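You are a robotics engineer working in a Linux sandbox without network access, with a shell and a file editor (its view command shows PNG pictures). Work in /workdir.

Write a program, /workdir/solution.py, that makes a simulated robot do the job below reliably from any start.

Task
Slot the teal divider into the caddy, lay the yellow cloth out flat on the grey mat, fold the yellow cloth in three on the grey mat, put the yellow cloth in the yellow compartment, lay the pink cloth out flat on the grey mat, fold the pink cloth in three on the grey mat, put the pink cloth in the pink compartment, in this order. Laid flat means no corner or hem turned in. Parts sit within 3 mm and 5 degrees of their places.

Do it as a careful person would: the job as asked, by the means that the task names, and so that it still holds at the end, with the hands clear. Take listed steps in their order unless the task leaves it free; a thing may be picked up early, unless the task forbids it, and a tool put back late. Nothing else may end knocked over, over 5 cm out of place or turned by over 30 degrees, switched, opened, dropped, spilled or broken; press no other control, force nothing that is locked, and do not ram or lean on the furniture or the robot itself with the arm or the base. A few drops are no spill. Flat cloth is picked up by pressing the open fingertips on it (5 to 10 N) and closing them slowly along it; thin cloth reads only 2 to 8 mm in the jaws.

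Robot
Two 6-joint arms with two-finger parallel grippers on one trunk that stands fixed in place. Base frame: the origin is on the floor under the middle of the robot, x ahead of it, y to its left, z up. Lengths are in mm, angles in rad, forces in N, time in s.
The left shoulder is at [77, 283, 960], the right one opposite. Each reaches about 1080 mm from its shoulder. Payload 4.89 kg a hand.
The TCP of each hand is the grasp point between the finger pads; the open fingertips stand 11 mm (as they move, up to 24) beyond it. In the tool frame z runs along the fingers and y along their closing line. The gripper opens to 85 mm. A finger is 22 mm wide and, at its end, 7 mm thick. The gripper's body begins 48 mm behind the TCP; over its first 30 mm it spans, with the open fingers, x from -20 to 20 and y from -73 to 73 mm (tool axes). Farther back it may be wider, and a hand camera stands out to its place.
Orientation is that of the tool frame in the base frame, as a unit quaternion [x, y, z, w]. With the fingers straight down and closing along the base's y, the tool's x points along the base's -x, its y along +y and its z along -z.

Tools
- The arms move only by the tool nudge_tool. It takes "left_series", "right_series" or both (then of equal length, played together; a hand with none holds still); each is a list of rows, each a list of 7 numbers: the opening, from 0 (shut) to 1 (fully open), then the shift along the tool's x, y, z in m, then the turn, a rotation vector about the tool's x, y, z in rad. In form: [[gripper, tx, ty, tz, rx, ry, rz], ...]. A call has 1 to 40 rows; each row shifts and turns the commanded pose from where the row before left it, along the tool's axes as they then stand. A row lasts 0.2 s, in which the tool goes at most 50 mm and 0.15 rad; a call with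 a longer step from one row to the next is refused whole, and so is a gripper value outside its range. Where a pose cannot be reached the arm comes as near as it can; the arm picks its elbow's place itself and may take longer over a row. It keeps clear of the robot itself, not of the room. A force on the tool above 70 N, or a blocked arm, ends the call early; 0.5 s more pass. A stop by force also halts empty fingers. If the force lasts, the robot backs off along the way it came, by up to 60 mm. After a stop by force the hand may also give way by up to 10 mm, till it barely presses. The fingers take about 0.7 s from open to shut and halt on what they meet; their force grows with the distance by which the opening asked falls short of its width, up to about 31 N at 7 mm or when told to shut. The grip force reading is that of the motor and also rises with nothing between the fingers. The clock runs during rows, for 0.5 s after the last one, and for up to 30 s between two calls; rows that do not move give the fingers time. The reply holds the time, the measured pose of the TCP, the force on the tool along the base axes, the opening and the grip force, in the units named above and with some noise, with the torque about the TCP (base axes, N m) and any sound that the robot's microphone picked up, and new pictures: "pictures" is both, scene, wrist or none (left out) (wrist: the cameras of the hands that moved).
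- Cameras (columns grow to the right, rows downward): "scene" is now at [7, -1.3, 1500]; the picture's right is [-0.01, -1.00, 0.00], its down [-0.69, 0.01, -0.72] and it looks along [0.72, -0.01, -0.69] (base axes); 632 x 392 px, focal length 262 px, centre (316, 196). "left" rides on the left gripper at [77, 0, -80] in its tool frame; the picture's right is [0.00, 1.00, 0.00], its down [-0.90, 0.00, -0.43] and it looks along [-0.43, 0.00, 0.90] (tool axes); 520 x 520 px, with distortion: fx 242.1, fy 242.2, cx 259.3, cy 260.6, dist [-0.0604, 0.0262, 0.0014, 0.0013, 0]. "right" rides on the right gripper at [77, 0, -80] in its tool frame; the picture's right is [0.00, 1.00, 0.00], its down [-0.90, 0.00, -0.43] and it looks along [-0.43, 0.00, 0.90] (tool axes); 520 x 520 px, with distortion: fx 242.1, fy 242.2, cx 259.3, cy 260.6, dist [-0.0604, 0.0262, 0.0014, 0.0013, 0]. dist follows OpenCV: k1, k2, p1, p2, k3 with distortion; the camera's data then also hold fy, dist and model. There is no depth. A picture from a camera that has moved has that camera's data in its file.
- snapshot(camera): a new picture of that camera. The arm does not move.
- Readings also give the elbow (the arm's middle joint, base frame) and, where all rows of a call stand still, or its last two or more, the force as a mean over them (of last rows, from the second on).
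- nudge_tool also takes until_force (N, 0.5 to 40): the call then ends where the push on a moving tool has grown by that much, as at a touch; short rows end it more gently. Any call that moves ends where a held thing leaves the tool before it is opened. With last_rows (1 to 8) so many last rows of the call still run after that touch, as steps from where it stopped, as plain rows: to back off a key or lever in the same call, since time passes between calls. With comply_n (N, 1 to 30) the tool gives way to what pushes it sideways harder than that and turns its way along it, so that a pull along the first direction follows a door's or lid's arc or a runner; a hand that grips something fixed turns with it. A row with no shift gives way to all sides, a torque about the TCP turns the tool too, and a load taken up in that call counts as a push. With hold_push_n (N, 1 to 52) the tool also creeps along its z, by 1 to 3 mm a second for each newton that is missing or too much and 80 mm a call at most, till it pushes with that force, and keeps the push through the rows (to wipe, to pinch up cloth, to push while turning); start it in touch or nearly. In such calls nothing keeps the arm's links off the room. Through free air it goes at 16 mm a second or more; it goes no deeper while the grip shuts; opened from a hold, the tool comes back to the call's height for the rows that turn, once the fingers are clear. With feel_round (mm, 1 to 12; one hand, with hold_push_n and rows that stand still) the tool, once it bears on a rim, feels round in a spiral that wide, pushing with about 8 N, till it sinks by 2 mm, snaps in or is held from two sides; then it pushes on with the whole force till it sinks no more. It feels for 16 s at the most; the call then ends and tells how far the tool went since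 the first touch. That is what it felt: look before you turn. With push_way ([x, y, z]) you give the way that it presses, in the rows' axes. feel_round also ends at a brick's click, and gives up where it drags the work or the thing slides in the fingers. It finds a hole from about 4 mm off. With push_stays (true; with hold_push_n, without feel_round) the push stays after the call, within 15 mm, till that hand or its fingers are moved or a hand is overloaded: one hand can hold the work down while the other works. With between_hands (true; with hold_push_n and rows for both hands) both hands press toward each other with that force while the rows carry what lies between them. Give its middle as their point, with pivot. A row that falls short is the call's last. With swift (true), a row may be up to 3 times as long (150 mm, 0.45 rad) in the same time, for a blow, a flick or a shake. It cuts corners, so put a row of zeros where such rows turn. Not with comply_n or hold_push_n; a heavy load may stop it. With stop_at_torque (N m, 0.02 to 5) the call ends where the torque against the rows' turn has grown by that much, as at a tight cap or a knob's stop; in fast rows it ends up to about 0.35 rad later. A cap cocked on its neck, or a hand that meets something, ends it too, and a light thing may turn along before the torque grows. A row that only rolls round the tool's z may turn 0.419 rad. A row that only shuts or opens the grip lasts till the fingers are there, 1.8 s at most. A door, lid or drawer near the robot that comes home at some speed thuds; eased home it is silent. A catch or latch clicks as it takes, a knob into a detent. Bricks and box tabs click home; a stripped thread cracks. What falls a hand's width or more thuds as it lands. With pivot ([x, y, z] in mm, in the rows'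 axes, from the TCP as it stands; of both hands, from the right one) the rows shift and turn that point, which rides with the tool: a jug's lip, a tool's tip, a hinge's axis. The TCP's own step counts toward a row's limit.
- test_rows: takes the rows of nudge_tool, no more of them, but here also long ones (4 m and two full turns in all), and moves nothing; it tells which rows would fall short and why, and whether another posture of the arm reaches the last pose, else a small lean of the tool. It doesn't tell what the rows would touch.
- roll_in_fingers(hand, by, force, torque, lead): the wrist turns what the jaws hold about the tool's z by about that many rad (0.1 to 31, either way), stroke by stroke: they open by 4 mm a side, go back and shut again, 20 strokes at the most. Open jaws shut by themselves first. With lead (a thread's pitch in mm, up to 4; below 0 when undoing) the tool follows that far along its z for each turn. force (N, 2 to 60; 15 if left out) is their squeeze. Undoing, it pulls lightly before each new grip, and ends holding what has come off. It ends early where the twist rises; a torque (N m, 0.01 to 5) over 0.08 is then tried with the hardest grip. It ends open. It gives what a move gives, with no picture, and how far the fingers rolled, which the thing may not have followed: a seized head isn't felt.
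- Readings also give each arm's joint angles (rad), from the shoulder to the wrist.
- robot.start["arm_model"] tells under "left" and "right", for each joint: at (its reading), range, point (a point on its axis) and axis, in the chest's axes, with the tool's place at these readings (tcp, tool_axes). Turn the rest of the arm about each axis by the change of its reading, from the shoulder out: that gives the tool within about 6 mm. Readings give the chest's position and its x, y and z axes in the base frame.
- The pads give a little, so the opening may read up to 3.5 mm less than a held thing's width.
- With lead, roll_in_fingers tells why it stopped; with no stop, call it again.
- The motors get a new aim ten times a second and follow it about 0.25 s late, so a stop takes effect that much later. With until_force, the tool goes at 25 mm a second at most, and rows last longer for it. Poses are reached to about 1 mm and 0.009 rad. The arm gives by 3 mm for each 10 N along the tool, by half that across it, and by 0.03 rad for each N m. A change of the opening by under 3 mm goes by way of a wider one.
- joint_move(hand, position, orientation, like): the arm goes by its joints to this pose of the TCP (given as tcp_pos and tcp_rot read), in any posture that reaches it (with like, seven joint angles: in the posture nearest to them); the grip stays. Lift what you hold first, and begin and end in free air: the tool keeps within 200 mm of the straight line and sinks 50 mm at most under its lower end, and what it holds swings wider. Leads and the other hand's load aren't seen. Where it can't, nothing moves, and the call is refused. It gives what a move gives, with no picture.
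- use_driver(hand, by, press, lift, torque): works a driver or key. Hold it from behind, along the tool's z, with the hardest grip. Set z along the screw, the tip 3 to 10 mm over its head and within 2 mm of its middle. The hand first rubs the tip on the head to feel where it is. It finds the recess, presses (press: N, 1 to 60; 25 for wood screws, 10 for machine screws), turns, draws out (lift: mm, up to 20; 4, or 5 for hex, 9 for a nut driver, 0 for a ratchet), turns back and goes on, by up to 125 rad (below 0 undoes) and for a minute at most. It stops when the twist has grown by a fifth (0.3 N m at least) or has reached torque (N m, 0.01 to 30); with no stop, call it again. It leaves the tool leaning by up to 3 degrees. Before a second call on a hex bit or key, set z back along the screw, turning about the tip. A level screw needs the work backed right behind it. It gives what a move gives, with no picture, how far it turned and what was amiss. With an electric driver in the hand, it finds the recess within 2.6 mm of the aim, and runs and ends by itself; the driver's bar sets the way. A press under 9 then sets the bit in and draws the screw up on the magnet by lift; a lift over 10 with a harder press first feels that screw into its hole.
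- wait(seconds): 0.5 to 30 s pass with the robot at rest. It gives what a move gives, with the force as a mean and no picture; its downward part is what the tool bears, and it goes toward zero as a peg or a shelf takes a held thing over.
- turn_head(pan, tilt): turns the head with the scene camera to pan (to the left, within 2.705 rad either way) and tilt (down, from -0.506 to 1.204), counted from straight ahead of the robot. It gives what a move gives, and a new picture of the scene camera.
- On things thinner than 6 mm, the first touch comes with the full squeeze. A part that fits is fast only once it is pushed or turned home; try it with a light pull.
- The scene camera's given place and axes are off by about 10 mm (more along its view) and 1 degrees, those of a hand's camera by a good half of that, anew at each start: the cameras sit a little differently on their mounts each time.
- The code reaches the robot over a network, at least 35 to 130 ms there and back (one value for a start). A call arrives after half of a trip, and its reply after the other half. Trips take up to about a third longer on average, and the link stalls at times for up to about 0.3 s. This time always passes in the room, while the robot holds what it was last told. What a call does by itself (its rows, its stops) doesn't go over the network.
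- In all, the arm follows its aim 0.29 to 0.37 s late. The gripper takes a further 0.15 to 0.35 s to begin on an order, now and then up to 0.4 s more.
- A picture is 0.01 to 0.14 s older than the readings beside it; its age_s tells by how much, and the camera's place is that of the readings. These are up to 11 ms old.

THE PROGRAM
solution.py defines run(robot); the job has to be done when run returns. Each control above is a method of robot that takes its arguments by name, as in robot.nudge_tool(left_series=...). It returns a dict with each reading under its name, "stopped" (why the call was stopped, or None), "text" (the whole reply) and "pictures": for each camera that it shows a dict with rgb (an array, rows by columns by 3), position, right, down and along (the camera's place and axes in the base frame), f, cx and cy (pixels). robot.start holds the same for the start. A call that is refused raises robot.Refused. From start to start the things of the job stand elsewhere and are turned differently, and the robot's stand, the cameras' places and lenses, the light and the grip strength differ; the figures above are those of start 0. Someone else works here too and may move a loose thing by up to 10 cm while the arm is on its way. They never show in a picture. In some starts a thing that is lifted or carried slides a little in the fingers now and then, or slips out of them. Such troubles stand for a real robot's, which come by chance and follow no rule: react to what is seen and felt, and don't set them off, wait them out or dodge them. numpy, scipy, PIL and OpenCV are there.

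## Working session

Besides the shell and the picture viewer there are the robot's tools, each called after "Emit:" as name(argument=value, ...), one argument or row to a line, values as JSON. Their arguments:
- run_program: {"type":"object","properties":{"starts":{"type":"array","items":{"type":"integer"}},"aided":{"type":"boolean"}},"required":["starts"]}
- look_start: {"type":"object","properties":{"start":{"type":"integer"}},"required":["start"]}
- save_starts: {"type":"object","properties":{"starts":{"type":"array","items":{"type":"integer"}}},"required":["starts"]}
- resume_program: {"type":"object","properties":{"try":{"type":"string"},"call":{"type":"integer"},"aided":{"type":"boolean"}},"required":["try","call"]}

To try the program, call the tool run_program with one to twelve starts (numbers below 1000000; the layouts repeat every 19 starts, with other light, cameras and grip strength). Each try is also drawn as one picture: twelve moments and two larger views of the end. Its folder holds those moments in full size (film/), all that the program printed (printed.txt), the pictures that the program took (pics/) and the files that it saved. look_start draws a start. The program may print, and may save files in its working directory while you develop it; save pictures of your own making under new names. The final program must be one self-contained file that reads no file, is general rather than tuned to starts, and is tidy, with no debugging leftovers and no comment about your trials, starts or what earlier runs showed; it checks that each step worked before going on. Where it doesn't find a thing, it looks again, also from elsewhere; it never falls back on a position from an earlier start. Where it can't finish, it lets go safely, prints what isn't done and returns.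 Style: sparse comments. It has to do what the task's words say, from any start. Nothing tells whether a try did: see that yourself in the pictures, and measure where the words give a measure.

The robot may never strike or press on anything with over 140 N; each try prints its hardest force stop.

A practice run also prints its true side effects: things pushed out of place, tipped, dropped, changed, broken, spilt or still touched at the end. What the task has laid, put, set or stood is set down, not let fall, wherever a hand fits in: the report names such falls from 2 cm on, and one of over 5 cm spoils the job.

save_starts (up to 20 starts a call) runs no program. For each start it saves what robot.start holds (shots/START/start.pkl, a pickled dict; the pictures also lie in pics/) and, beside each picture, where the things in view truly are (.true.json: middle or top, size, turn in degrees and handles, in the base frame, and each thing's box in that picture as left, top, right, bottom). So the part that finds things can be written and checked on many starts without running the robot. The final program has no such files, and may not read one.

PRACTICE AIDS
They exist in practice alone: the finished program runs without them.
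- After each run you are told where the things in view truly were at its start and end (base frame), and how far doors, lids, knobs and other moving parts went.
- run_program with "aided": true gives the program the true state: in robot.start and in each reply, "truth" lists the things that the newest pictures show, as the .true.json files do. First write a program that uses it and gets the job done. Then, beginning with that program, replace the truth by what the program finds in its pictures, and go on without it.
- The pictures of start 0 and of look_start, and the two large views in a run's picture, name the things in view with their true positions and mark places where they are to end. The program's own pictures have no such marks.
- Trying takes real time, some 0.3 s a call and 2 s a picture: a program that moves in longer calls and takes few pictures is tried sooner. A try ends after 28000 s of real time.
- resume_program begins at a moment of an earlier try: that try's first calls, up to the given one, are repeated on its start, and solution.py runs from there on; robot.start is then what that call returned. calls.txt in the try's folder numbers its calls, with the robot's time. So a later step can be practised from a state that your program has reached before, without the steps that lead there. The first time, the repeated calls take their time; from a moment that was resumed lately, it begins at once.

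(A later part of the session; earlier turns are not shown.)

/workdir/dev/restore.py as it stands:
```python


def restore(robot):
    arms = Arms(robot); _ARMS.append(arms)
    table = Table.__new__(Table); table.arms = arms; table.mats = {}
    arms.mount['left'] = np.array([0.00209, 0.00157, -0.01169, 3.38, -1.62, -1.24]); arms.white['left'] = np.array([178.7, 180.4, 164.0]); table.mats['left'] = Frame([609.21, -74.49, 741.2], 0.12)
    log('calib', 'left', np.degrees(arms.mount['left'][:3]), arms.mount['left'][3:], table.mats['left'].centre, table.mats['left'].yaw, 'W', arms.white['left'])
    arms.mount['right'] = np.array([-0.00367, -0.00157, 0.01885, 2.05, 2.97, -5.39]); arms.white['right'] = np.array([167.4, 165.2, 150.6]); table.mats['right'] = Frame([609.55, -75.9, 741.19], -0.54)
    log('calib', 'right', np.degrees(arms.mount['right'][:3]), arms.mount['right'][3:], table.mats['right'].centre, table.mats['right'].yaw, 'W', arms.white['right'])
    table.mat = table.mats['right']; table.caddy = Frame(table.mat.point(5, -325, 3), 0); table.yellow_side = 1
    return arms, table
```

Emit:
run_program(
  starts=[19,31,26,21,23,25,33,24],
  aided=true,
)

```text
start 19: the program crashed; ended at 0 s after 0 calls; force stops 0; side effects: none; picture: runs/020_start19/film.png
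truly, at the start (base frame, mm): caddy divider middle [1021.0, -112.0, 768.0], turned -69.0 degrees; yellow cloth middle [703.0, 300.0, 756.0]; grey mat top [760.0, -25.0, 742.0], turned -90.0 degrees; yellow compartment top [765.0, -285.0, 745.0], turned -90.0 degrees; pink cloth middle [877.0, 318.0, 757.0]; pink compartment top [765.0, -415.0, 745.0], turned -90.0 degrees; tin middle [715.0, 470.0, 749.0], turned -78.0 degrees; wash tub middle [792.0, 311.0, 757.0], turned -85.0 degrees; ring cutter middle [815.0, 470.0, 750.0], turned -90.0 degrees; cloth caddy middle [765.0, -350.0, 760.0], turned -90.0 degrees; pink box right front ear middle [689.0, 568.0, 741.0], turned to -0.0 degrees (shut 90.0, open 0.0); pink box right side middle [791.0, 568.0, 741.0], turned to 0.0 degrees (shut 90.0, open 0.0); pink box inner wall middle [633.0, 680.0, 741.0], turned to -0.0 degrees (shut 90.0, open 0.0); pink box wall top middle [661.0, 680.0, 741.0], turned to -0.0 degrees (shut 90.0, open 0.0); pink box front wall middle [690.0, 680.0, 741.0], turned to -0.0 degrees (shut 90.0, open 0.0)
truly, at the end (base frame, mm): caddy divider middle [1021.0, -112.0, 768.0], turned -69.0 degrees; yellow cloth middle [703.0, 300.0, 756.0]; grey mat top [760.0, -25.0, 742.0], turned -90.0 degrees; yellow compartment top [765.0, -285.0, 745.0], turned -90.0 degrees; pink cloth middle [877.0, 318.0, 757.0]; pink compartment top [765.0, -415.0, 745.0], turned -90.0 degrees; tin middle [715.0, 470.0, 749.0], turned -78.0 degrees; wash tub middle [792.0, 311.0, 757.0], turned -85.0 degrees; ring cutter middle [815.0, 470.0, 750.0], turned -90.0 degrees; cloth caddy middle [765.0, -350.0, 760.0], turned -90.0 degrees; pink box right front ear middle [689.0, 568.0, 741.0], turned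 to -0.0 degrees (shut 90.0, open 0.0); pink box right side middle [791.0, 568.0, 741.0], turned to 0.0 degrees (shut 90.0, open 0.0); pink box inner wall middle [633.0, 680.0, 741.0], turned to -0.0 degrees (shut 90.0, open 0.0); pink box wall top middle [661.0, 680.0, 741.0], turned to -0.0 degrees (shut 90.0, open 0.0); pink box front wall middle [690.0, 680.0, 741.0], turned to -0.0 degrees (shut 90.0, open 0.0)
truly, parts that move: pink box right front ear turns from 90 (shut) to 0 (open) degrees: -0 at the start, -0 to -0 on the way, -0 at the end; pink box right side turns from 90 (shut) to 0 (open) degrees: 0 at the start, 0 to 0 on the way, 0 at the end; pink box inner wall turns from 90 (shut) to 0 (open) degrees: -0 at the start, -0 to -0 on the way, -0 at the end; pink box wall top turns from 90 (shut) to 0 (open) degrees: -0 at the start, -0 to -0 on the way, -0 at the end; pink box front wall turns from 90 (shut) to 0 (open) degrees: -0 at the start, -0 to -0 on the way, -0 at the end
Traceback (most recent call last):
  File "solution.py", line 1238, in run
    Cloth.V = {0: dict(tilt=3, step=18, fix=1), 12: dict(tilt=0, step=18), 7: dict(tilt=5, step=18, fix=1), 2: dict(tilt=3, step=22, fix=1),
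              ~~~~~~~~~~~~~~~~~~~~~~~~~~~~~~~~~~~~~~~~~~~~~~~~~~~~~~~~~~~~~~~~~~~~~~~~~~~~~~~~~~~~~~~~~~~~~~~~~~~~~~~~~~~~~~~~~~~~~~~~~~~~~~
KeyError: 9

start 31: the program ran to its end; ended at 776 s after 386 calls; force stops 1, the hardest at 70 N; side effects: none; picture: runs/020_start31/film.png
truly, at the start (base frame, mm): caddy divider middle [958.0, 84.0, 768.0], turned -84.0 degrees; yellow cloth middle [685.0, 377.0, 756.0]; grey mat top [710.0, 75.0, 742.0], turned -90.0 degrees; yellow compartment top [715.0, -185.0, 745.0], turned -90.0 degrees; pink cloth middle [859.0, 370.0, 757.0]; pink compartment top [715.0, -315.0, 745.0], turned -90.0 degrees; cloth caddy middle [715.0, -250.0, 760.0], turned -90.0 degrees; tin middle [665.0, 570.0, 749.0], turned -78.0 degrees; wash tub middle [774.0, 375.0, 757.0], turned -93.0 degrees; ring cutter middle [765.0, 570.0, 750.0], turned -90.0 degrees; pink box right front ear middle [639.0, 668.0, 741.0], turned to -0.0 degrees (shut 90.0, open 0.0); pink box right side middle [741.0, 668.0, 741.0], turned to 0.0 degrees (shut 90.0, open 0.0); pink box right back ear middle [843.0, 668.0, 741.0], turned to 0.0 degrees (shut 90.0, open 0.0)
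truly, at the end (base frame, mm): caddy divider middle [714.0, -250.0, 767.0], turned 0.0 degrees; yellow cloth middle [723.0, -145.0, 755.0]; grey mat top [710.0, 75.0, 742.0], turned -90.0 degrees; yellow compartment top [715.0, -185.0, 745.0], turned -90.0 degrees; pink cloth middle [714.0, -275.0, 761.0]; pink compartment top [715.0, -315.0, 745.0], turned -90.0 degrees; cloth caddy middle [715.0, -250.0, 760.0], turned -90.0 degrees; tin middle [665.0, 570.0, 749.0], turned -78.0 degrees; pink box right front ear middle [639.0, 668.0, 741.0], turned to -0.0 degrees (shut 90.0, open 0.0); wash tub middle [758.0, 377.0, 757.0], turned -93.0 degrees; folded teal t-shirt middle [646.0, -656.0, 770.0], turned -89.0 degrees; ring cutter middle [765.0, 570.0, 750.0], turned -90.0 degrees; folded teal t-shirt middle [643.0, -665.0, 750.0], turned -91.0 degrees; purple t-shirt middle [868.0, -678.0, 760.0]
truly, parts that move: pink box right front ear turns from 90 (shut) to 0 (open) degrees: -0 at the start, -0 to -0 on the way, -0 at the end; pink box right side turns from 90 (shut) to 0 (open) degrees: 0 at the start, 0 to 0 on the way, 0 at the end; pink box right back ear turns from 90 (shut) to 0 (open) degrees: 0 at the start, 0 to 0 on the way, 0 at the end; pink box right lid wing turns from 90 (shut) to 0 (open) degrees: 0 at the start, 0 to 0 on the way, 0 at the end; pink box front wall turns from 90 (shut) to 0 (open) degrees: -0 at the start, -0 to -0 on the way, -0 at the end; pink box wall top turns from 90 (shut) to 0 (open) degrees: -0 at the start, -0 to -0 on the way, -0 at the end; pink box inner wall turns from 90 (shut) to 0 (open) degrees: -0 at the start, -0 to -0 on the way, -0 at the end; pink box back wall turns from 90 (shut) to 0 (open) degrees: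 -0 at the start, -0 to -0 on the way, -0 at the end

start 26: the program crashed; ended at 0 s after 0 calls; force stops 0; side effects: none; picture: runs/020_start26/film.png
truly, at the start (base frame, mm): caddy divider middle [950.0, -119.0, 768.0], turned -103.0 degrees; yellow cloth middle [742.0, 307.0, 756.0]; grey mat top [710.0, -25.0, 742.0], turned -90.0 degrees; yellow compartment top [715.0, -285.0, 745.0], turned -90.0 degrees; pink cloth middle [907.0, 250.0, 757.0]; pink compartment top [715.0, -415.0, 745.0], turned -90.0 degrees; cloth caddy middle [715.0, -350.0, 760.0], turned -90.0 degrees; tin middle [665.0, 470.0, 749.0], turned -78.0 degrees; wash tub middle [827.0, 280.0, 757.0], turned -110.0 degrees; ring cutter middle [765.0, 470.0, 750.0], turned -90.0 degrees; pink box right front ear middle [639.0, 568.0, 741.0], turned to -0.0 degrees (shut 90.0, open 0.0); pink box right side middle [741.0, 568.0, 741.0], turned to 0.0 degrees (shut 90.0, open 0.0)
truly, at the end (base frame, mm): caddy divider middle [950.0, -119.0, 768.0], turned -103.0 degrees; yellow cloth middle [742.0, 307.0, 756.0]; grey mat top [710.0, -25.0, 742.0], turned -90.0 degrees; yellow compartment top [715.0, -285.0, 745.0], turned -90.0 degrees; pink cloth middle [907.0, 250.0, 757.0]; pink compartment top [715.0, -415.0, 745.0], turned -90.0 degrees; cloth caddy middle [715.0, -350.0, 760.0], turned -90.0 degrees; tin middle [665.0, 470.0, 749.0], turned -78.0 degrees; wash tub middle [827.0, 280.0, 757.0], turned -110.0 degrees; ring cutter middle [765.0, 470.0, 750.0], turned -90.0 degrees; pink box right front ear middle [639.0, 568.0, 741.0], turned to -0.0 degrees (shut 90.0, open 0.0); pink box right side middle [741.0, 568.0, 741.0], turned to 0.0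 degrees (shut 90.0, open 0.0)
truly, parts that move: pink box right front ear turns from 90 (shut) to 0 (open) degrees: -0 at the start, -0 to -0 on the way, -0 at the end; pink box right side turns from 90 (shut) to 0 (open) degrees: 0 at the start, 0 to 0 on the way, 0 at the end
Traceback (most recent call last):
  File "solution.py", line 1238, in run
    Cloth.V = {0: dict(tilt=3, step=18, fix=1), 12: dict(tilt=0, step=18), 7: dict(tilt=5, step=18, fix=1), 2: dict(tilt=3, step=22, fix=1),
              ~~~~~~~~~~~~~~~~~~~~~~~~~~~~~~~~~~~~~~~~~~~~~~~~~~~~~~~~~~~~~~~~~~~~~~~~~~~~~~~~~~~~~~~~~~~~~~~~~~~~~~~~~~~~~~~~~~~~~~~~~~~~~~
KeyError: 3

start 21: the program crashed; ended at 0 s after 0 calls; force stops 0; side effects: none; picture: runs/020_start21/film.png
truly, at the start (base frame, mm): caddy divider middle [1006.0, -160.0, 768.0], turned -91.0 degrees; yellow cloth middle [709.0, 200.0, 756.0]; grey mat top [760.0, -125.0, 742.0], turned -90.0 degrees; yellow compartment top [765.0, -385.0, 745.0], turned -90.0 degrees; pink cloth middle [883.0, 183.0, 757.0]; pink compartment top [765.0, -515.0, 745.0], turned -90.0 degrees; tin middle [715.0, 370.0, 749.0], turned -78.0 degrees; wash tub middle [798.0, 193.0, 757.0], turned -96.0 degrees; cloth caddy middle [765.0, -450.0, 760.0], turned -90.0 degrees; pink box right front ear middle [689.0, 468.0, 741.0], turned to -0.0 degrees (shut 90.0, open 0.0); ring cutter middle [815.0, 370.0, 750.0], turned -90.0 degrees; pink box right side middle [791.0, 468.0, 741.0], turned to 0.0 degrees (shut 90.0, open 0.0); pink box inner wall middle [633.0, 580.0, 741.0], turned to -0.0 degrees (shut 90.0, open 0.0); pink box wall top middle [661.0, 580.0, 741.0], turned to -0.0 degrees (shut 90.0, open 0.0);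 pink box front wall middle [690.0, 580.0, 741.0], turned to -0.0 degrees (shut 90.0, open 0.0); pink box right back ear middle [893.0, 468.0, 741.0], turned to 0.0 degrees (shut 90.0, open 0.0)
truly, at the end (base frame, mm): caddy divider middle [1006.0, -160.0, 768.0], turned -91.0 degrees; yellow cloth middle [709.0, 200.0, 756.0]; grey mat top [760.0, -125.0, 742.0], turned -90.0 degrees; yellow compartment top [765.0, -385.0, 745.0], turned -90.0 degrees; pink cloth middle [883.0, 183.0, 757.0]; pink compartment top [765.0, -515.0, 745.0], turned -90.0 degrees; tin middle [715.0, 370.0, 749.0], turned -78.0 degrees; wash tub middle [798.0, 193.0, 757.0], turned -96.0 degrees; cloth caddy middle [765.0, -450.0, 760.0], turned -90.0 degrees; pink box right front ear middle [689.0, 468.0, 741.0], turned to -0.0 degrees (shut 90.0, open 0.0); ring cutter middle [815.0, 370.0, 750.0], turned -90.0 degrees; pink box right side middle [791.0, 468.0, 741.0], turned to 0.0 degrees (shut 90.0, open 0.0); pink box inner wall middle [633.0, 580.0, 741.0], turned to -0.0 degrees (shut 90.0, open 0.0); pink box wall top middle [661.0, 580.0, 741.0], turned to -0.0 degrees (shut 90.0, open 0.0); pink box front wall middle [690.0, 580.0, 741.0], turned to -0.0 degrees (shut 90.0, open 0.0); pink box right back ear middle [893.0, 468.0, 741.0], turned to 0.0 degrees (shut 90.0, open 0.0)
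truly, parts that move: pink box right front ear turns from 90 (shut) to 0 (open) degrees: -0 at the start, -0 to -0 on the way, -0 at the end; pink box right side turns from 90 (shut) to 0 (open) degrees: 0 at the start, 0 to 0 on the way, 0 at the end; pink box inner wall turns from 90 (shut) to 0 (open) degrees: -0 at the start, -0 to -0 on the way, -0 at the end; pink box wall top turns from 90 (shut) to 0 (open) degrees: -0 at the start, -0 to -0 on the way, -0 at the end; pink box front wall turns from 90 (shut) to 0 (open) degrees: -0 at the start, -0 to -0 on the way, -0 at the end; pink box right back ear turns from 90 (shut) to 0 (open) degrees: 0 at the start, 0 to 0 on the way, 0 at the end
Traceback (most recent call last):
  File "solution.py", line 1238, in run
    Cloth.V = {0: dict(tilt=3, step=18, fix=1), 12: dict(tilt=0, step=18), 7: dict(tilt=5, step=18, fix=1), 2: dict(tilt=3, step=22, fix=1),
              ~~~~~~~~~~~~~~~~~~~~~~~~~~~~~~~~~~~~~~~~~~~~~~~~~~~~~~~~~~~~~~~~~~~~~~~~~~~~~~~~~~~~~~~~~~~~~~~~~~~~~~~~~~~~~~~~~~~~~~~~~~~~~~
KeyError: 3

start 23: the program ran to its end; ended at 716 s after 363 calls; force stops 0; side effects: none; picture: runs/020_start23/film.png
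truly, at the start (base frame, mm): caddy divider middle [845.0, -176.0, 768.0], turned -98.0 degrees; yellow cloth middle [555.0, 252.0, 756.0]; grey mat top [610.0, -75.0, 742.0], turned -90.0 degrees; yellow compartment top [615.0, -335.0, 745.0], turned -90.0 degrees; pink cloth middle [729.0, 261.0, 757.0]; pink compartment top [615.0, -465.0, 745.0], turned -90.0 degrees; wash tub middle [644.0, 258.0, 757.0], turned -88.0 degrees; cloth caddy middle [615.0, -400.0, 760.0], turned -90.0 degrees; ring cutter middle [665.0, 420.0, 750.0], turned -90.0 degrees; tin middle [565.0, 420.0, 749.0], turned -78.0 degrees; pink box right side middle [641.0, 518.0, 741.0], turned to 0.0 degrees (shut 90.0, open 0.0); pink box right front ear middle [539.0, 518.0, 741.0], turned to -0.0 degrees (shut 90.0, open 0.0); pink box right back ear middle [743.0, 518.0, 741.0], turned to 0.0 degrees (shut 90.0, open 0.0); divider rest middle [845.0, -176.0, 749.0], turned -98.0 degrees
truly, at the end (base frame, mm): caddy divider middle [612.0, -399.0, 767.0], turned 0.0 degrees; yellow cloth middle [603.0, -332.0, 752.0]; grey mat top [610.0, -75.0, 742.0], turned -90.0 degrees; yellow compartment top [613.0, -334.0, 745.0], turned -90.0 degrees; pink cloth middle [610.0, -426.0, 760.0]; pink compartment top [613.0, -464.0, 745.0], turned -90.0 degrees; cloth caddy middle [613.0, -399.0, 760.0], turned -90.0 degrees; tin middle [565.0, 420.0, 749.0], turned -78.0 degrees; pink box right front ear middle [539.0, 518.0, 741.0], turned to -0.0 degrees (shut 90.0, open 0.0); ring cutter middle [665.0, 420.0, 750.0], turned -90.0 degrees; pink box right side middle [641.0, 518.0, 741.0], turned to 0.0 degrees (shut 90.0, open 0.0); pink box inner wall middle [483.0, 630.0, 741.0],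 turned to -0.0 degrees (shut 90.0, open 0.0); pink box wall top middle [511.0, 630.0, 741.0], turned to -0.0 degrees (shut 90.0, open 0.0); pink box front wall middle [540.0, 630.0, 741.0], turned to -0.0 degrees (shut 90.0, open 0.0); wash tub middle [644.0, 258.0, 757.0], turned -88.0 degrees; pink box middle [641.0, 630.0, 741.0], turned -90.0 degrees
truly, parts that move: pink box right side turns from 90 (shut) to 0 (open) degrees: 0 at the start, 0 to 0 on the way, 0 at the end; pink box right front ear turns from 90 (shut) to 0 (open) degrees: -0 at the start, -0 to -0 on the way, -0 at the end; pink box right back ear turns from 90 (shut) to 0 (open) degrees: 0 at the start, 0 to 0 on the way, 0 at the end; pink box inner wall turns from 90 (shut) to 0 (open) degrees: -0 at the start, -0 to -0 on the way, -0 at the end; pink box wall top turns from 90 (shut) to 0 (open) degrees: -0 at the start, -0 to -0 on the way, -0 at the end; pink box front wall turns from 90 (shut) to 0 (open) degrees: -0 at the start, -0 to -0 on the way, -0 at the end; pink box right lid wing turns from 90 (shut) to 0 (open) degrees: 0 at the start, 0 to 0 on the way, 0 at the end; pink box left front ear turns from 90 (shut) to 0 (open) degrees: -0 at the start, -0 to -0 on the way, -0 at the end

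start 25: the program crashed; ended at 0 s after 0 calls; force stops 0; side effects: none; picture: runs/020_start25/film.png
truly, at the start (base frame, mm): caddy divider middle [908.0, -57.0, 768.0], turned -78.0 degrees; yellow cloth middle [661.0, 314.0, 756.0]; grey mat top [660.0, -25.0, 742.0], turned -90.0 degrees; yellow compartment top [665.0, -285.0, 745.0], turned -90.0 degrees; pink cloth middle [831.0, 275.0, 757.0]; pink compartment top [665.0, -415.0, 745.0], turned -90.0 degrees; wash tub middle [748.0, 296.0, 757.0], turned -104.0 degrees; cloth caddy middle [665.0, -350.0, 760.0], turned -90.0 degrees; tin middle [615.0, 470.0, 749.0], turned -78.0 degrees; ring cutter middle [715.0, 470.0, 750.0], turned -90.0 degrees
truly, at the end (base frame, mm): caddy divider middle [908.0, -57.0, 768.0], turned -78.0 degrees; yellow cloth middle [661.0, 314.0, 756.0]; grey mat top [660.0, -25.0, 742.0], turned -90.0 degrees; yellow compartment top [665.0, -285.0, 745.0], turned -90.0 degrees; pink cloth middle [831.0, 275.0, 757.0]; pink compartment top [665.0, -415.0, 745.0], turned -90.0 degrees; wash tub middle [748.0, 296.0, 757.0], turned -104.0 degrees; cloth caddy middle [665.0, -350.0, 760.0], turned -90.0 degrees; tin middle [615.0, 470.0, 749.0], turned -78.0 degrees; ring cutter middle [715.0, 470.0, 750.0], turned -90.0 degrees
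Traceback (most recent call last):
  File "solution.py", line 1238, in run
    Cloth.V = {0: dict(tilt=3, step=18, fix=1), 12: dict(tilt=0, step=18), 7: dict(tilt=5, step=18, fix=1), 2: dict(tilt=3, step=22, fix=1),
              ~~~~~~~~~~~~~~~~~~~~~~~~~~~~~~~~~~~~~~~~~~~~~~~~~~~~~~~~~~~~~~~~~~~~~~~~~~~~~~~~~~~~~~~~~~~~~~~~~~~~~~~~~~~~~~~~~~~~~~~~~~~~~~
KeyError: 8

start 33: the program crashed; ended at 0 s after 0 calls; force stops 0; side effects: none; picture: runs/020_start33/film.png
truly, at the start (base frame, mm): caddy divider middle [961.0, -185.0, 768.0], turned -109.0 degrees; yellow cloth middle [633.0, 209.0, 756.0]; grey mat top [710.0, -75.0, 742.0], turned -90.0 degrees; yellow compartment top [715.0, -335.0, 745.0], turned -90.0 degrees; pink cloth middle [807.0, 207.0, 757.0]; pink compartment top [715.0, -465.0, 745.0], turned -90.0 degrees; wash tub middle [722.0, 210.0, 757.0], turned -91.0 degrees; tin middle [665.0, 420.0, 749.0], turned -78.0 degrees; ring cutter middle [765.0, 420.0, 750.0], turned -90.0 degrees; pink box right front ear middle [639.0, 518.0, 741.0], turned to -0.0 degrees (shut 90.0, open 0.0); pink box right side middle [741.0, 518.0, 741.0], turned to 0.0 degrees (shut 90.0, open 0.0); pink box right back ear middle [843.0, 518.0, 741.0], turned to 0.0 degrees (shut 90.0, open 0.0); cloth caddy middle [715.0, -400.0, 760.0], turned -90.0 degrees
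truly, at the end (base frame, mm): caddy divider middle [961.0, -185.0, 768.0], turned -109.0 degrees; yellow cloth middle [633.0, 209.0, 756.0]; grey mat top [710.0, -75.0, 742.0], turned -90.0 degrees; yellow compartment top [715.0, -335.0, 745.0], turned -90.0 degrees; pink cloth middle [807.0, 207.0, 757.0]; pink compartment top [715.0, -465.0, 745.0], turned -90.0 degrees; wash tub middle [722.0, 210.0, 757.0], turned -91.0 degrees; tin middle [665.0, 420.0, 749.0], turned -78.0 degrees; ring cutter middle [765.0, 420.0, 750.0], turned -90.0 degrees; pink box right front ear middle [639.0, 518.0, 741.0], turned to -0.0 degrees (shut 90.0, open 0.0); pink box right side middle [741.0, 518.0, 741.0], turned to 0.0 degrees (shut 90.0, open 0.0); pink box right back ear middle [843.0, 518.0, 741.0], turned to 0.0 degrees (shut 90.0, open 0.0); cloth caddy middle [715.0, -400.0, 760.0], turned -90.0 degrees
truly, parts that move: pink box right front ear turns from 90 (shut) to 0 (open) degrees: -0 at the start, -0 to -0 on the way, -0 at the end; pink box right side turns from 90 (shut) to 0 (open) degrees: 0 at the start, 0 to 0 on the way, 0 at the end; pink box right back ear turns from 90 (shut) to 0 (open) degrees: 0 at the start, 0 to 0 on the way, 0 at the end
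Traceback (most recent call last):
  File "solution.py", line 1238, in run
    Cloth.V = {0: dict(tilt=3, step=18, fix=1), 12: dict(tilt=0, step=18), 7: dict(tilt=5, step=18, fix=1), 2: dict(tilt=3, step=22, fix=1),
              ~~~~~~~~~~~~~~~~~~~~~~~~~~~~~~~~~~~~~~~~~~~~~~~~~~~~~~~~~~~~~~~~~~~~~~~~~~~~~~~~~~~~~~~~~~~~~~~~~~~~~~~~~~~~~~~~~~~~~~~~~~~~~~
KeyError: 16

start 24: the program crashed; ended at 0 s after 0 calls; force stops 0; side effects: none; picture: runs/020_start24/film.png
truly, at the start (base frame, mm): caddy divider middle [898.0, -115.0, 768.0], turned -71.0 degrees; yellow cloth middle [608.0, 331.0, 756.0]; grey mat top [660.0, 25.0, 742.0], turned -90.0 degrees; yellow compartment top [665.0, -235.0, 745.0], turned -90.0 degrees; pink cloth middle [781.0, 349.0, 757.0]; pink compartment top [665.0, -365.0, 745.0], turned -90.0 degrees; wash tub middle [696.0, 342.0, 757.0], turned -85.0 degrees; cloth caddy middle [665.0, -300.0, 760.0], turned -90.0 degrees; tin middle [615.0, 520.0, 749.0], turned -78.0 degrees; ring cutter middle [715.0, 520.0, 750.0], turned -90.0 degrees; pink box right front ear middle [589.0, 618.0, 741.0], turned to -0.0 degrees (shut 90.0, open 0.0)
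truly, at the end (base frame, mm): caddy divider middle [898.0, -115.0, 768.0], turned -71.0 degrees; yellow cloth middle [608.0, 331.0, 756.0]; grey mat top [660.0, 25.0, 742.0], turned -90.0 degrees; yellow compartment top [665.0, -235.0, 745.0], turned -90.0 degrees; pink cloth middle [781.0, 349.0, 757.0]; pink compartment top [665.0, -365.0, 745.0], turned -90.0 degrees; wash tub middle [696.0, 342.0, 757.0], turned -85.0 degrees; cloth caddy middle [665.0, -300.0, 760.0], turned -90.0 degrees; tin middle [615.0, 520.0, 749.0], turned -78.0 degrees; ring cutter middle [715.0, 520.0, 750.0], turned -90.0 degrees; pink box right front ear middle [589.0, 618.0, 741.0], turned to -0.0 degrees (shut 90.0, open 0.0)
truly, parts that move: pink box right front ear turns from 90 (shut) to 0 (open) degrees: -0 at the start, -0 to -0 on the way, -0 at the end
Traceback (most recent call last):
  File "solution.py", line 1238, in run
    Cloth.V = {0: dict(tilt=3, step=18, fix=1), 12: dict(tilt=0, step=18), 7: dict(tilt=5, step=18, fix=1), 2: dict(tilt=3, step=22, fix=1),
              ~~~~~~~~~~~~~~~~~~~~~~~~~~~~~~~~~~~~~~~~~~~~~~~~~~~~~~~~~~~~~~~~~~~~~~~~~~~~~~~~~~~~~~~~~~~~~~~~~~~~~~~~~~~~~~~~~~~~~~~~~~~~~~
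KeyError: 3
```

```bash
cd /workdir && ls runs | tail -20 && cat build.sh && wc -l dev/*.py && cat dev/p1_vision.py
```

```text
019_start0
019_start1
019_start12
019_start13
019_start14
019_start16
019_start2
019_start4
019_start5
019_start6
019_start7
019_start8
020_start19
020_start21
020_start23
020_start24
020_start25
020_start26
020_start31
020_start33
#!/bin/bash
cd /workdir; R=""; if [ -n "$2" ]; then python3 dev/resume.py $2; R=dev/restore.py; fi
L=""; grep -q "Lab(" dev/$1.py && L=dev/lab.py
cat dev/p1_vision.py dev/p2_motion.py dev/p3_divider.py dev/p4_cloth.py dev/dbg.py $R $L dev/$1.py > solution.py; python3 -m py_compile solution.py && wc -l solution.py; date
    89 dev/base.py
    31 dev/cam.py
    34 dev/caps.py
    10 dev/crop.py
    67 dev/dbg.py
    16 dev/e1.py
    34 dev/e10.py
    46 dev/e11.py
    14 dev/e12.py
    27 dev/e13.py
    28 dev/e14.py
    16 dev/e15.py
    29 dev/e2.py
    16 dev/e3.py
    27 dev/e4.py
    21 dev/e5.py
    12 dev/e6.py
     9 dev/e7.py
     9 dev/e8.py
    36 dev/e9.py
   143 dev/lab.py
    13 dev/mont.py
    24 dev/off.py
   164 dev/old_p4.py
   378 dev/p1_vision.py
   184 dev/p2_motion.py
   288 dev/p3_divider.py
   317 dev/p4_cloth.py
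    12 dev/resheet.py
    11 dev/restore.py
    18 dev/resume.py
    19 dev/sheets.py
    13 dev/t2.py
    15 dev/t3.py
    16 dev/t4.py
    22 dev/t_board.py
    16 dev/tops.py
  2224 total
"""Slots the divider into the caddy, then lays out, folds and stores the two cloths."""
import cv2
import numpy as np
from scipy import ndimage
from scipy.optimize import least_squares
from scipy.spatial.transform import Rotation as Rot

HANDS = ('left', 'right')
UP = np.array([0.0, 0.0, 1.0])
TABLE_GUESS = 740.0
MAT_SIDE = 328.0
CLOTH = 260.0
BOARD = np.array([298.0, 5.0, 45.0])
CORNERS = ((-1, -1), (-1, 1), (1, 1), (1, -1))


class Failed(Exception):
    pass


class Slipped(Exception):
    pass


def unit(v):
    return np.asarray(v, float) / np.linalg.norm(v)


def heading(deg):
    return np.array([np.cos(np.radians(deg)), np.sin(np.radians(deg)), 0.0])


def bearing(v):
    return float(np.degrees(np.arctan2(v[1], v[0])))


def wrap(deg, period=360.0):
    return (deg + period / 2) % period - period / 2


def at(p, z):
    return np.array([p[0], p[1], z], float)


def left_of(v):
    return np.array([-v[1], v[0], 0.0])


# ---------------------------------------------------------------- pictures

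class View:
    """A picture with its camera's pose, corrected by the mount error (turn, shift)."""

    def __init__(self, pic, mount=(0,) * 6, white=(1, 1, 1)):
        self.rgb = np.asarray(pic['rgb'], np.float32) / np.asarray(white, np.float32)
        self.given = Rot.from_matrix(np.array([pic['right'], pic['down'], pic['along']], float).T)
        self.given_pos = np.array(pic['position'], float)
        self.K = np.array([[pic['f'], 0, pic['cx']], [0, pic.get('fy', pic['f']), pic['cy']], [0, 0, 1.0]])
        self.dist = np.array(pic['dist'], float) if pic.get('dist') is not None else np.zeros(5)
        self.remount(mount)

    def remount(self, mount):
        mount = np.array(mount, float)
        self.R = (self.given * Rot.from_rotvec(mount[:3])).as_matrix()
        self.pos = self.given_pos + self.given.apply(mount[3:])

    def project(self, pts):
        c = (np.asarray(pts, float) - self.pos) @ self.R
        z = np.maximum(c[..., 2], 1e-3)
        x, y = np.clip(c[..., 0] / z, -3, 3), np.clip(c[..., 1] / z, -3, 3)
        k1, k2, p1, p2, k3 = self.dist
        r2 = x * x + y * y
        s = 1 + r2 * (k1 + r2 * (k2 + r2 * k3))
        u = x * s + 2 * p1 * x * y + p2 * (r2 + 2 * x * x)
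        v = y * s + p1 * (r2 + 2 * y * y) + 2 * p2 * x * y
        return np.stack([self.K[0, 0] * u + self.K[0, 2], self.K[1, 1] * v + self.K[1, 2]], -1)

    def rays(self, pts):
        return (np.asarray(pts, float) - self.pos) @ self.R

    def hit(self, rays, z):
        d = rays @ self.R.T
        return self.pos + d * ((z - self.pos[2]) / d[:, 2:])

    def sample(self, pts):
        uv = self.project(pts).astype(np.float32)
        return cv2.remap(self.rgb, uv[..., 0], uv[..., 1], cv2.INTER_LINEAR)


class Plan:
    """A view seen from straight above, true to scale at one height."""

    def __init__(self, view, centre, half, z, res=1.0):
        self.origin, self.res, self.z = np.asarray(centre[:2], float) - half, res, z
        n = (2 * np.broadcast_to(half, 2) / res).astype(int)
        self.grid = self.world(np.stack(np.meshgrid(np.arange(n[0]), np.arange(n[1])), -1))
        self.rgb = view.sample(self.grid)

    def world(self, px):
        xy = self.origin + np.asarray(px, float) * self.res
        return np.concatenate([xy, np.full(xy.shape[:-1] + (1,), self.z)], -1)

    def rectangle(self, mask):
        """Centre, long side, short side and bearing of the long side."""
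        c, (a, b), deg = cv2.minAreaRect(cv2.findNonZero(mask.astype(np.uint8)))
        if a < b:
            a, b, deg = b, a, deg + 90
        return self.world(c), (a + 1) * self.res, (b + 1) * self.res, wrap(deg, 180)


def tones(rgb):
    """Log red/green, log blue/green and brightness, relative to the table's white."""
    r, g, b = np.moveaxis(rgb + 0.012, -1, 0)
    return np.log(r / g), np.log(b / g), rgb.max(-1)


def coloured(rgb, name):
    red, blue, level = tones(rgb)
    if name == 'yellow':
        return (blue < -0.45) & (red < 0.1 - 0.18 * blue) & (red > -0.1) & (level > 0.12)
    if name == 'pink':
        return (red > 0.24) & (blue > 0.08) & (blue < red) & (level > 0.12)
    if name == 'teal':
        return (red < -0.3) & (abs(blue) < 0.21) & (level > 0.12)
    if name == 'mat':
        return (abs(red + 0.13) < 0.09) & (abs(blue - 0.02) < 0.08) & (level > 0.2) & (level < 0.68)
    raise ValueError(name)


def closed(mask, size):
    return cv2.morphologyEx(mask.astype(np.uint8), cv2.MORPH_CLOSE, np.ones(np.broadcast_to(size, 2), np.uint8)) > 0


def blobs(mask, min_area, opening=3):
    mask = cv2.morphologyEx(mask.astype(np.uint8), cv2.MORPH_OPEN, np.ones((opening, opening), np.uint8))
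    n, labels, stats, _ = cv2.connectedComponentsWithStats(mask)
    order = sorted(range(1, n), key=lambda i: -stats[i, cv2.CC_STAT_AREA])
    return [labels == i for i in order if stats[i, cv2.CC_STAT_AREA] >= min_area]


def table_white(rgb):
    px = rgb.reshape(-1, 3)
    px = px[(px.min(1) > 0.8 * px.max(1)) & (px.max(1) < 250) & (px.max(1) > 40)]
    level = px.mean(1)
    return np.median(px[level >= np.percentile(level, 70)], 0)


def edge_points(view, a, b, outward, reach, feature, inside, outside, count=60):
    """Points of the edge near the line a-b, where `feature` falls most steeply outward."""
    s = np.arange(-reach - 4, reach + 4.01, 0.25)
    base = np.linspace(a, b, count)
    rgb = view.sample(base[:, None] + s[None, :, None] * outward)
    fall = -ndimage.gaussian_filter1d(feature(rgb), 2.5, axis=1, order=1)
    fall[:, :16] = fall[:, -16:] = 0
    is_in, is_out = inside(rgb), outside(rgb)
    found = []
    for i, k in enumerate(fall.argmax(1)):
        if 16 < k < len(s) - 17 and is_in[i, k - 14] and is_out[i, k + 14]:
            w = np.maximum(fall[i, k - 10:k + 11] - 0.35 * fall[i, k], 0)
            found.append(base[i] + outward * (w @ s[k - 10:k + 11]) / w.sum())
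    return np.array(found).reshape(-1, 3)


class Frame:
    """A level frame on the table: u points roughly ahead, v to its left."""

    def __init__(self, centre, yaw):
        self.centre, self.yaw = np.array(centre, float), float(yaw)
        self.u = heading(yaw)
        self.v = left_of(self.u)
        self.z = self.centre[2]

    def point(self, u, v, z=0.0):
        return self.centre + u * self.u + v * self.v + z * UP

    def local(self, p):
        d = np.asarray(p, float) - self.centre
        return np.stack([d @ self.u, d @ self.v], -1)


def rough_mat(view):
    plan = Plan(view, (750, 0), np.array([450, 600]), TABLE_GUESS, 3.0)
    rgb = cv2.blur(plan.rgb, (3, 3)) / table_white(plan.rgb)
    best = None
    for blob in blobs(coloured(rgb, 'mat'), 0.5 * (MAT_SIDE / 3) ** 2, 7):
        centre, long, short, yaw = plan.rectangle(blob)
        miss = abs(long - MAT_SIDE) + abs(short - MAT_SIDE)
        if miss < 80 and (best is None or miss < best[0]):
            best = miss, Frame(centre, wrap(yaw, 90))


def mat_edges(view, mat, reach):
    def bare(rgb):
        red, blue, level = tones(rgb)
        return (level > 0.5) & (abs(red) < 0.12) & (abs(blue) < 0.12)

    edges = []
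    for k in range(4):
        out = heading(mat.yaw + 90 * k)
        mid, run = mat.centre + out * MAT_SIDE / 2, left_of(out) * (MAT_SIDE / 2 - 20)
        edges.append(view.rays(edge_points(view, mid - run, mid + run, out, reach,
                                           lambda rgb: -rgb[..., 1], lambda rgb: coloured(rgb, 'mat'), bare)))
    return edges


def fit_mount(views, mat):
    """The camera's mount error and the mat's pose from the mat's edges in several views."""
    x = np.r_[np.zeros(6), mat.centre, mat.yaw, MAT_SIDE]
    start = x.copy()
    spread = np.r_[[0.02] * 3, [8.0] * 3, [50.0] * 4, 4.0]
    for reach in (30, 12, 5):
        edges = [mat_edges(v, Frame(x[6:9], x[9]), reach) for v in views]

        def misfit(x):
            r = [(x - start) / spread]
            for view, sides in zip(views, edges):
                view.remount(x[:6])
                for k, rays in enumerate(sides):
                    r.append(((view.hit(rays, x[8]) - x[6:9]) @ heading(x[9] + 90 * k) - x[10] / 2) / 0.4)
            return np.concatenate(r)

        fit = least_squares(misfit, x, loss='soft_l1', x_scale=np.r_[[0.005] * 3, [1.0] * 6, 0.3, 1.0])
        x = fit.x
        r = misfit(x)[len(x):] * 0.4
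    good = len(r) > 100 * len(views) and np.median(abs(r)) < 0.6
    return (x[:6], Frame(x[6:9], x[9])) if good else None


def rough_caddy(view, near):
    """The caddy's frame at its floor and the side (+1 left, -1 right) of the yellow compartment."""
    plan = Plan(view, near, np.array([400, 650]), near[2] + 3, 2.5)
    floors = {}
    for name in ('yellow', 'pink'):
        found = [plan.rectangle(b) for b in blobs(closed(coloured(plan.rgb, name), 13), 2000, 5)]
        floors[name] = [r for r in found if 200 < r[1] < 340 and 70 < r[2] < 145]
    for y in floors['yellow']:
        for p in floors['pink']:
            if 100 < np.linalg.norm(y[0] - p[0]) < 165 and abs(wrap(y[3] - p[3], 180)) < 12:
                frame = Frame((y[0] + p[0]) / 2, y[3] + wrap(p[3] - y[3], 180) / 2)
                return frame, np.sign((y[0] - p[0]) @ frame.v)
    return None


def floor_edges(view, caddy, name, side, reach):
    """Points of a compartment floor's inner edge, near end and far end."""
    channel = 1 if name == 'yellow' else 2
    tests = (lambda rgb: rgb[..., channel], lambda rgb: coloured(rgb, name), lambda rgb: rgb.max(-1) > 0.1)
    inner = edge_points(view, caddy.point(-125, 7 * side), caddy.point(125, 7 * side), -side * caddy.v, reach, *tests)
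    return [inner] + [edge_points(view, caddy.point(150 * end, 20 * side), caddy.point(150 * end, 100 * side),
                                  end * caddy.u, reach, *tests, 20) for end in (-1, 1)]


def fit_caddy(view, caddy, yellow_side, least_ends=1):
    """Refines the caddy's frame on the inner edges and the ends of its two coloured floors."""
    for reach in (10, 3):
        lines = [(pts, axis, sign) for name, side in (('yellow', yellow_side), ('pink', -yellow_side))
                 for pts, axis, sign in zip(floor_edges(view, caddy, name, side, reach), (1, 0, 0), (side, -1, 1))
                 if len(pts) >= 8]
        long_edges = sum(axis for _, axis, _ in lines)
        if long_edges < 2 or len(lines) - long_edges < least_ends:
            return None

        def misfit(x):
            frame = Frame(at(x, caddy.z), x[2])
            return np.concatenate([[0.3 * (x[3] - 149), 0.01 * caddy.local(frame.centre)[0]]]
                                  + [frame.local(pts)[:, axis] * sign - x[3 + axis] for pts, axis, sign in lines])

        fit = least_squares(misfit, np.r_[caddy.centre[:2], caddy.yaw, 149, 8], loss='cauchy', f_scale=0.4)
        caddy = Frame(at(fit.x, caddy.z), fit.x[2])
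    log('  fit_caddy', fit.x, np.median(abs(fit.fun)), [len(l[0]) for l in lines])
    return caddy if np.median(abs(fit.fun)) < 0.5 and abs(fit.x[3] - 149) < 6 and abs(fit.x[4] - 8.5) < 2 else None


def rough_board(view, near, z, radius):
    plan = Plan(view, near, radius, z, 1.5)
    for blob in blobs(closed(coloured(plan.rgb, 'teal'), 25), 300, 2):
        centre, long, short, yaw = plan.rectangle(blob)
        if 220 < long < 380 and short < 0.4 * long:
            return Frame(centre, yaw)
    return None


def board_ends(view, centre, along, up):
    """The ends of the board's middle line, taken to lie in the plane given by a point and two axes."""
    s, t = np.meshgrid(np.arange(-260.0, 260), np.arange(-70.0, 70))
    rgb = view.sample(centre + s[..., None] * along + t[..., None] * up)
    for blob in blobs(closed(coloured(rgb, 'teal'), (3, 81)), 6000, 7):
        (s0, t0), (long, short), deg = cv2.minAreaRect(np.c_[s[blob], t[blob]].astype(np.float32))
        if long < short:
            long, short, deg = short, long, deg + 90
        if abs(long - BOARD[0]) < 30 and short < 85:
            break
    else:
        return None
    cos, sin, _ = heading(wrap(deg, 180))
    centre, along, up = centre + s0 * along + t0 * up, cos * along + sin * up, cos * up - sin * along
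    colour = np.median(rgb[blob], 0)
    tests = (lambda px: -np.linalg.norm(px - colour, axis=-1), lambda px: px[..., 1] > 0.1, lambda px: tones(px)[0] > -0.35)
    ends, rims = [], []
    for sign in (-1, 1):
        end, rim = centre + sign * along * long / 2, centre + sign * up * short / 2
        ends.append((edge_points(view, end - 12 * up, end + 12 * up, sign * along, 8, *tests, 12) - centre) @ along)
        rims.append([(edge_points(view, rim + k * 100 * along, rim + k * 136 * along, sign * up, 10, *tests, 12) - centre) @ up
                     for k in (-1, 1)])
    if min(map(len, ends + rims[0] + rims[1])) < 4:
        return None
    s = np.array([np.median(e) for e in ends])
    t = np.array([(np.median(low) + np.median(high)) / 2 for low, high in zip(*rims)])
    t = t.mean() + (t[1] - t[0]) * s / 236
    return centre + s[:, None] * along + t[:, None] * up


def standing_board(view, board):
    """Refines the frame of the upright board, seen from its side."""
    for _ in range(2):
        ends = board_ends(view, board.centre, board.u, UP)
        if ends is None:
            return None
        a, b = view.hit(view.rays(ends), board.z)
        board = Frame((a + b) / 2, bearing(b - a))
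    log('  standing', board.centre, board.yaw, np.linalg.norm(b - a))
    return board if abs(np.linalg.norm(b - a) - BOARD[0]) < 12 else None


class Sheet:
    """A cloth's outline seen from above, in the frame of its bounding rectangle."""

    def __init__(self, plan, mask):
        self.plan, self.mask = plan, ndimage.binary_fill_holes(mask)
        centre, long, short, yaw = plan.rectangle(self.mask)
        self.frame = Frame(centre, wrap(yaw, 90))
        self.size = np.array([long, short] if abs(yaw) < 45 else [short, long])
        self.area = self.mask.sum() * plan.res ** 2
        contours, _ = cv2.findContours(self.mask.astype(np.uint8), cv2.RETR_EXTERNAL, cv2.CHAIN_APPROX_NONE)
        self.outline = plan.world(max(contours, key=len)[:, 0])

    def covers(self, pts):
        px = (np.asarray(pts)[..., :2] - self.plan.origin) / self.plan.res
        return ndimage.map_coordinates(self.mask.astype(np.float32), [px[..., 1], px[..., 0]], order=1)

    def corner(self, end, side):
        return self.outline[np.argmax(self.frame.local(self.outline) @ [end, side])]

    def squareness(self, end, side):
        """How well the outline at this corner matches a right angle: 1 for a true, flat corner."""
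        s, t = np.meshgrid(np.arange(-12, 45.0), np.arange(-12, 45.0))
        inside, best = (s > -1) & (t > -1), 0
        for turn in range(-24, 25, 4):
            u = heading(self.frame.yaw + turn)
            seen = self.covers(self.corner(end, side) - s[..., None] * end * u - t[..., None] * side * left_of(u))
            best = max(best, 1 - abs(seen - inside).sum() / inside.sum())
        return best

    def corner_angle(self, end, side):
        """The outline's angle close to the corner, in degrees; a turned-in corner is blunt."""
        ring = np.array([heading(deg) for deg in range(0, 360, 3)])
        return 360 * self.covers(self.corner(end, side) + 14 * ring).mean()

    def sides(self):
        corners = np.array([self.corner(*c) for c in CORNERS])
        return np.linalg.norm(corners - np.roll(corners, 1, 0), axis=1)

    def edge_length(self, end):
        return np.linalg.norm(self.corner(end, 1) - self.corner(end, -1))


def find_sheet(view, name, near, half, z, caddy=None, res=1.0):
    """The largest patch of the cloth's colour near a place, leaving out the caddy."""
    plan = Plan(view, near, half, z, res)
    mask = coloured(cv2.blur(plan.rgb, (2, 2)) if res > 1 else plan.rgb, name)
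    if caddy is not None:
        mask &= ~(abs(caddy.local(plan.grid)) < [160, 135]).all(-1)
    for blob in blobs(closed(mask, 3), 60 ** 2 / res ** 2):
        sheet = Sheet(plan, blob)
        if sheet.size.max() < 1.5 * CLOTH:
            return sheet
    return None
```

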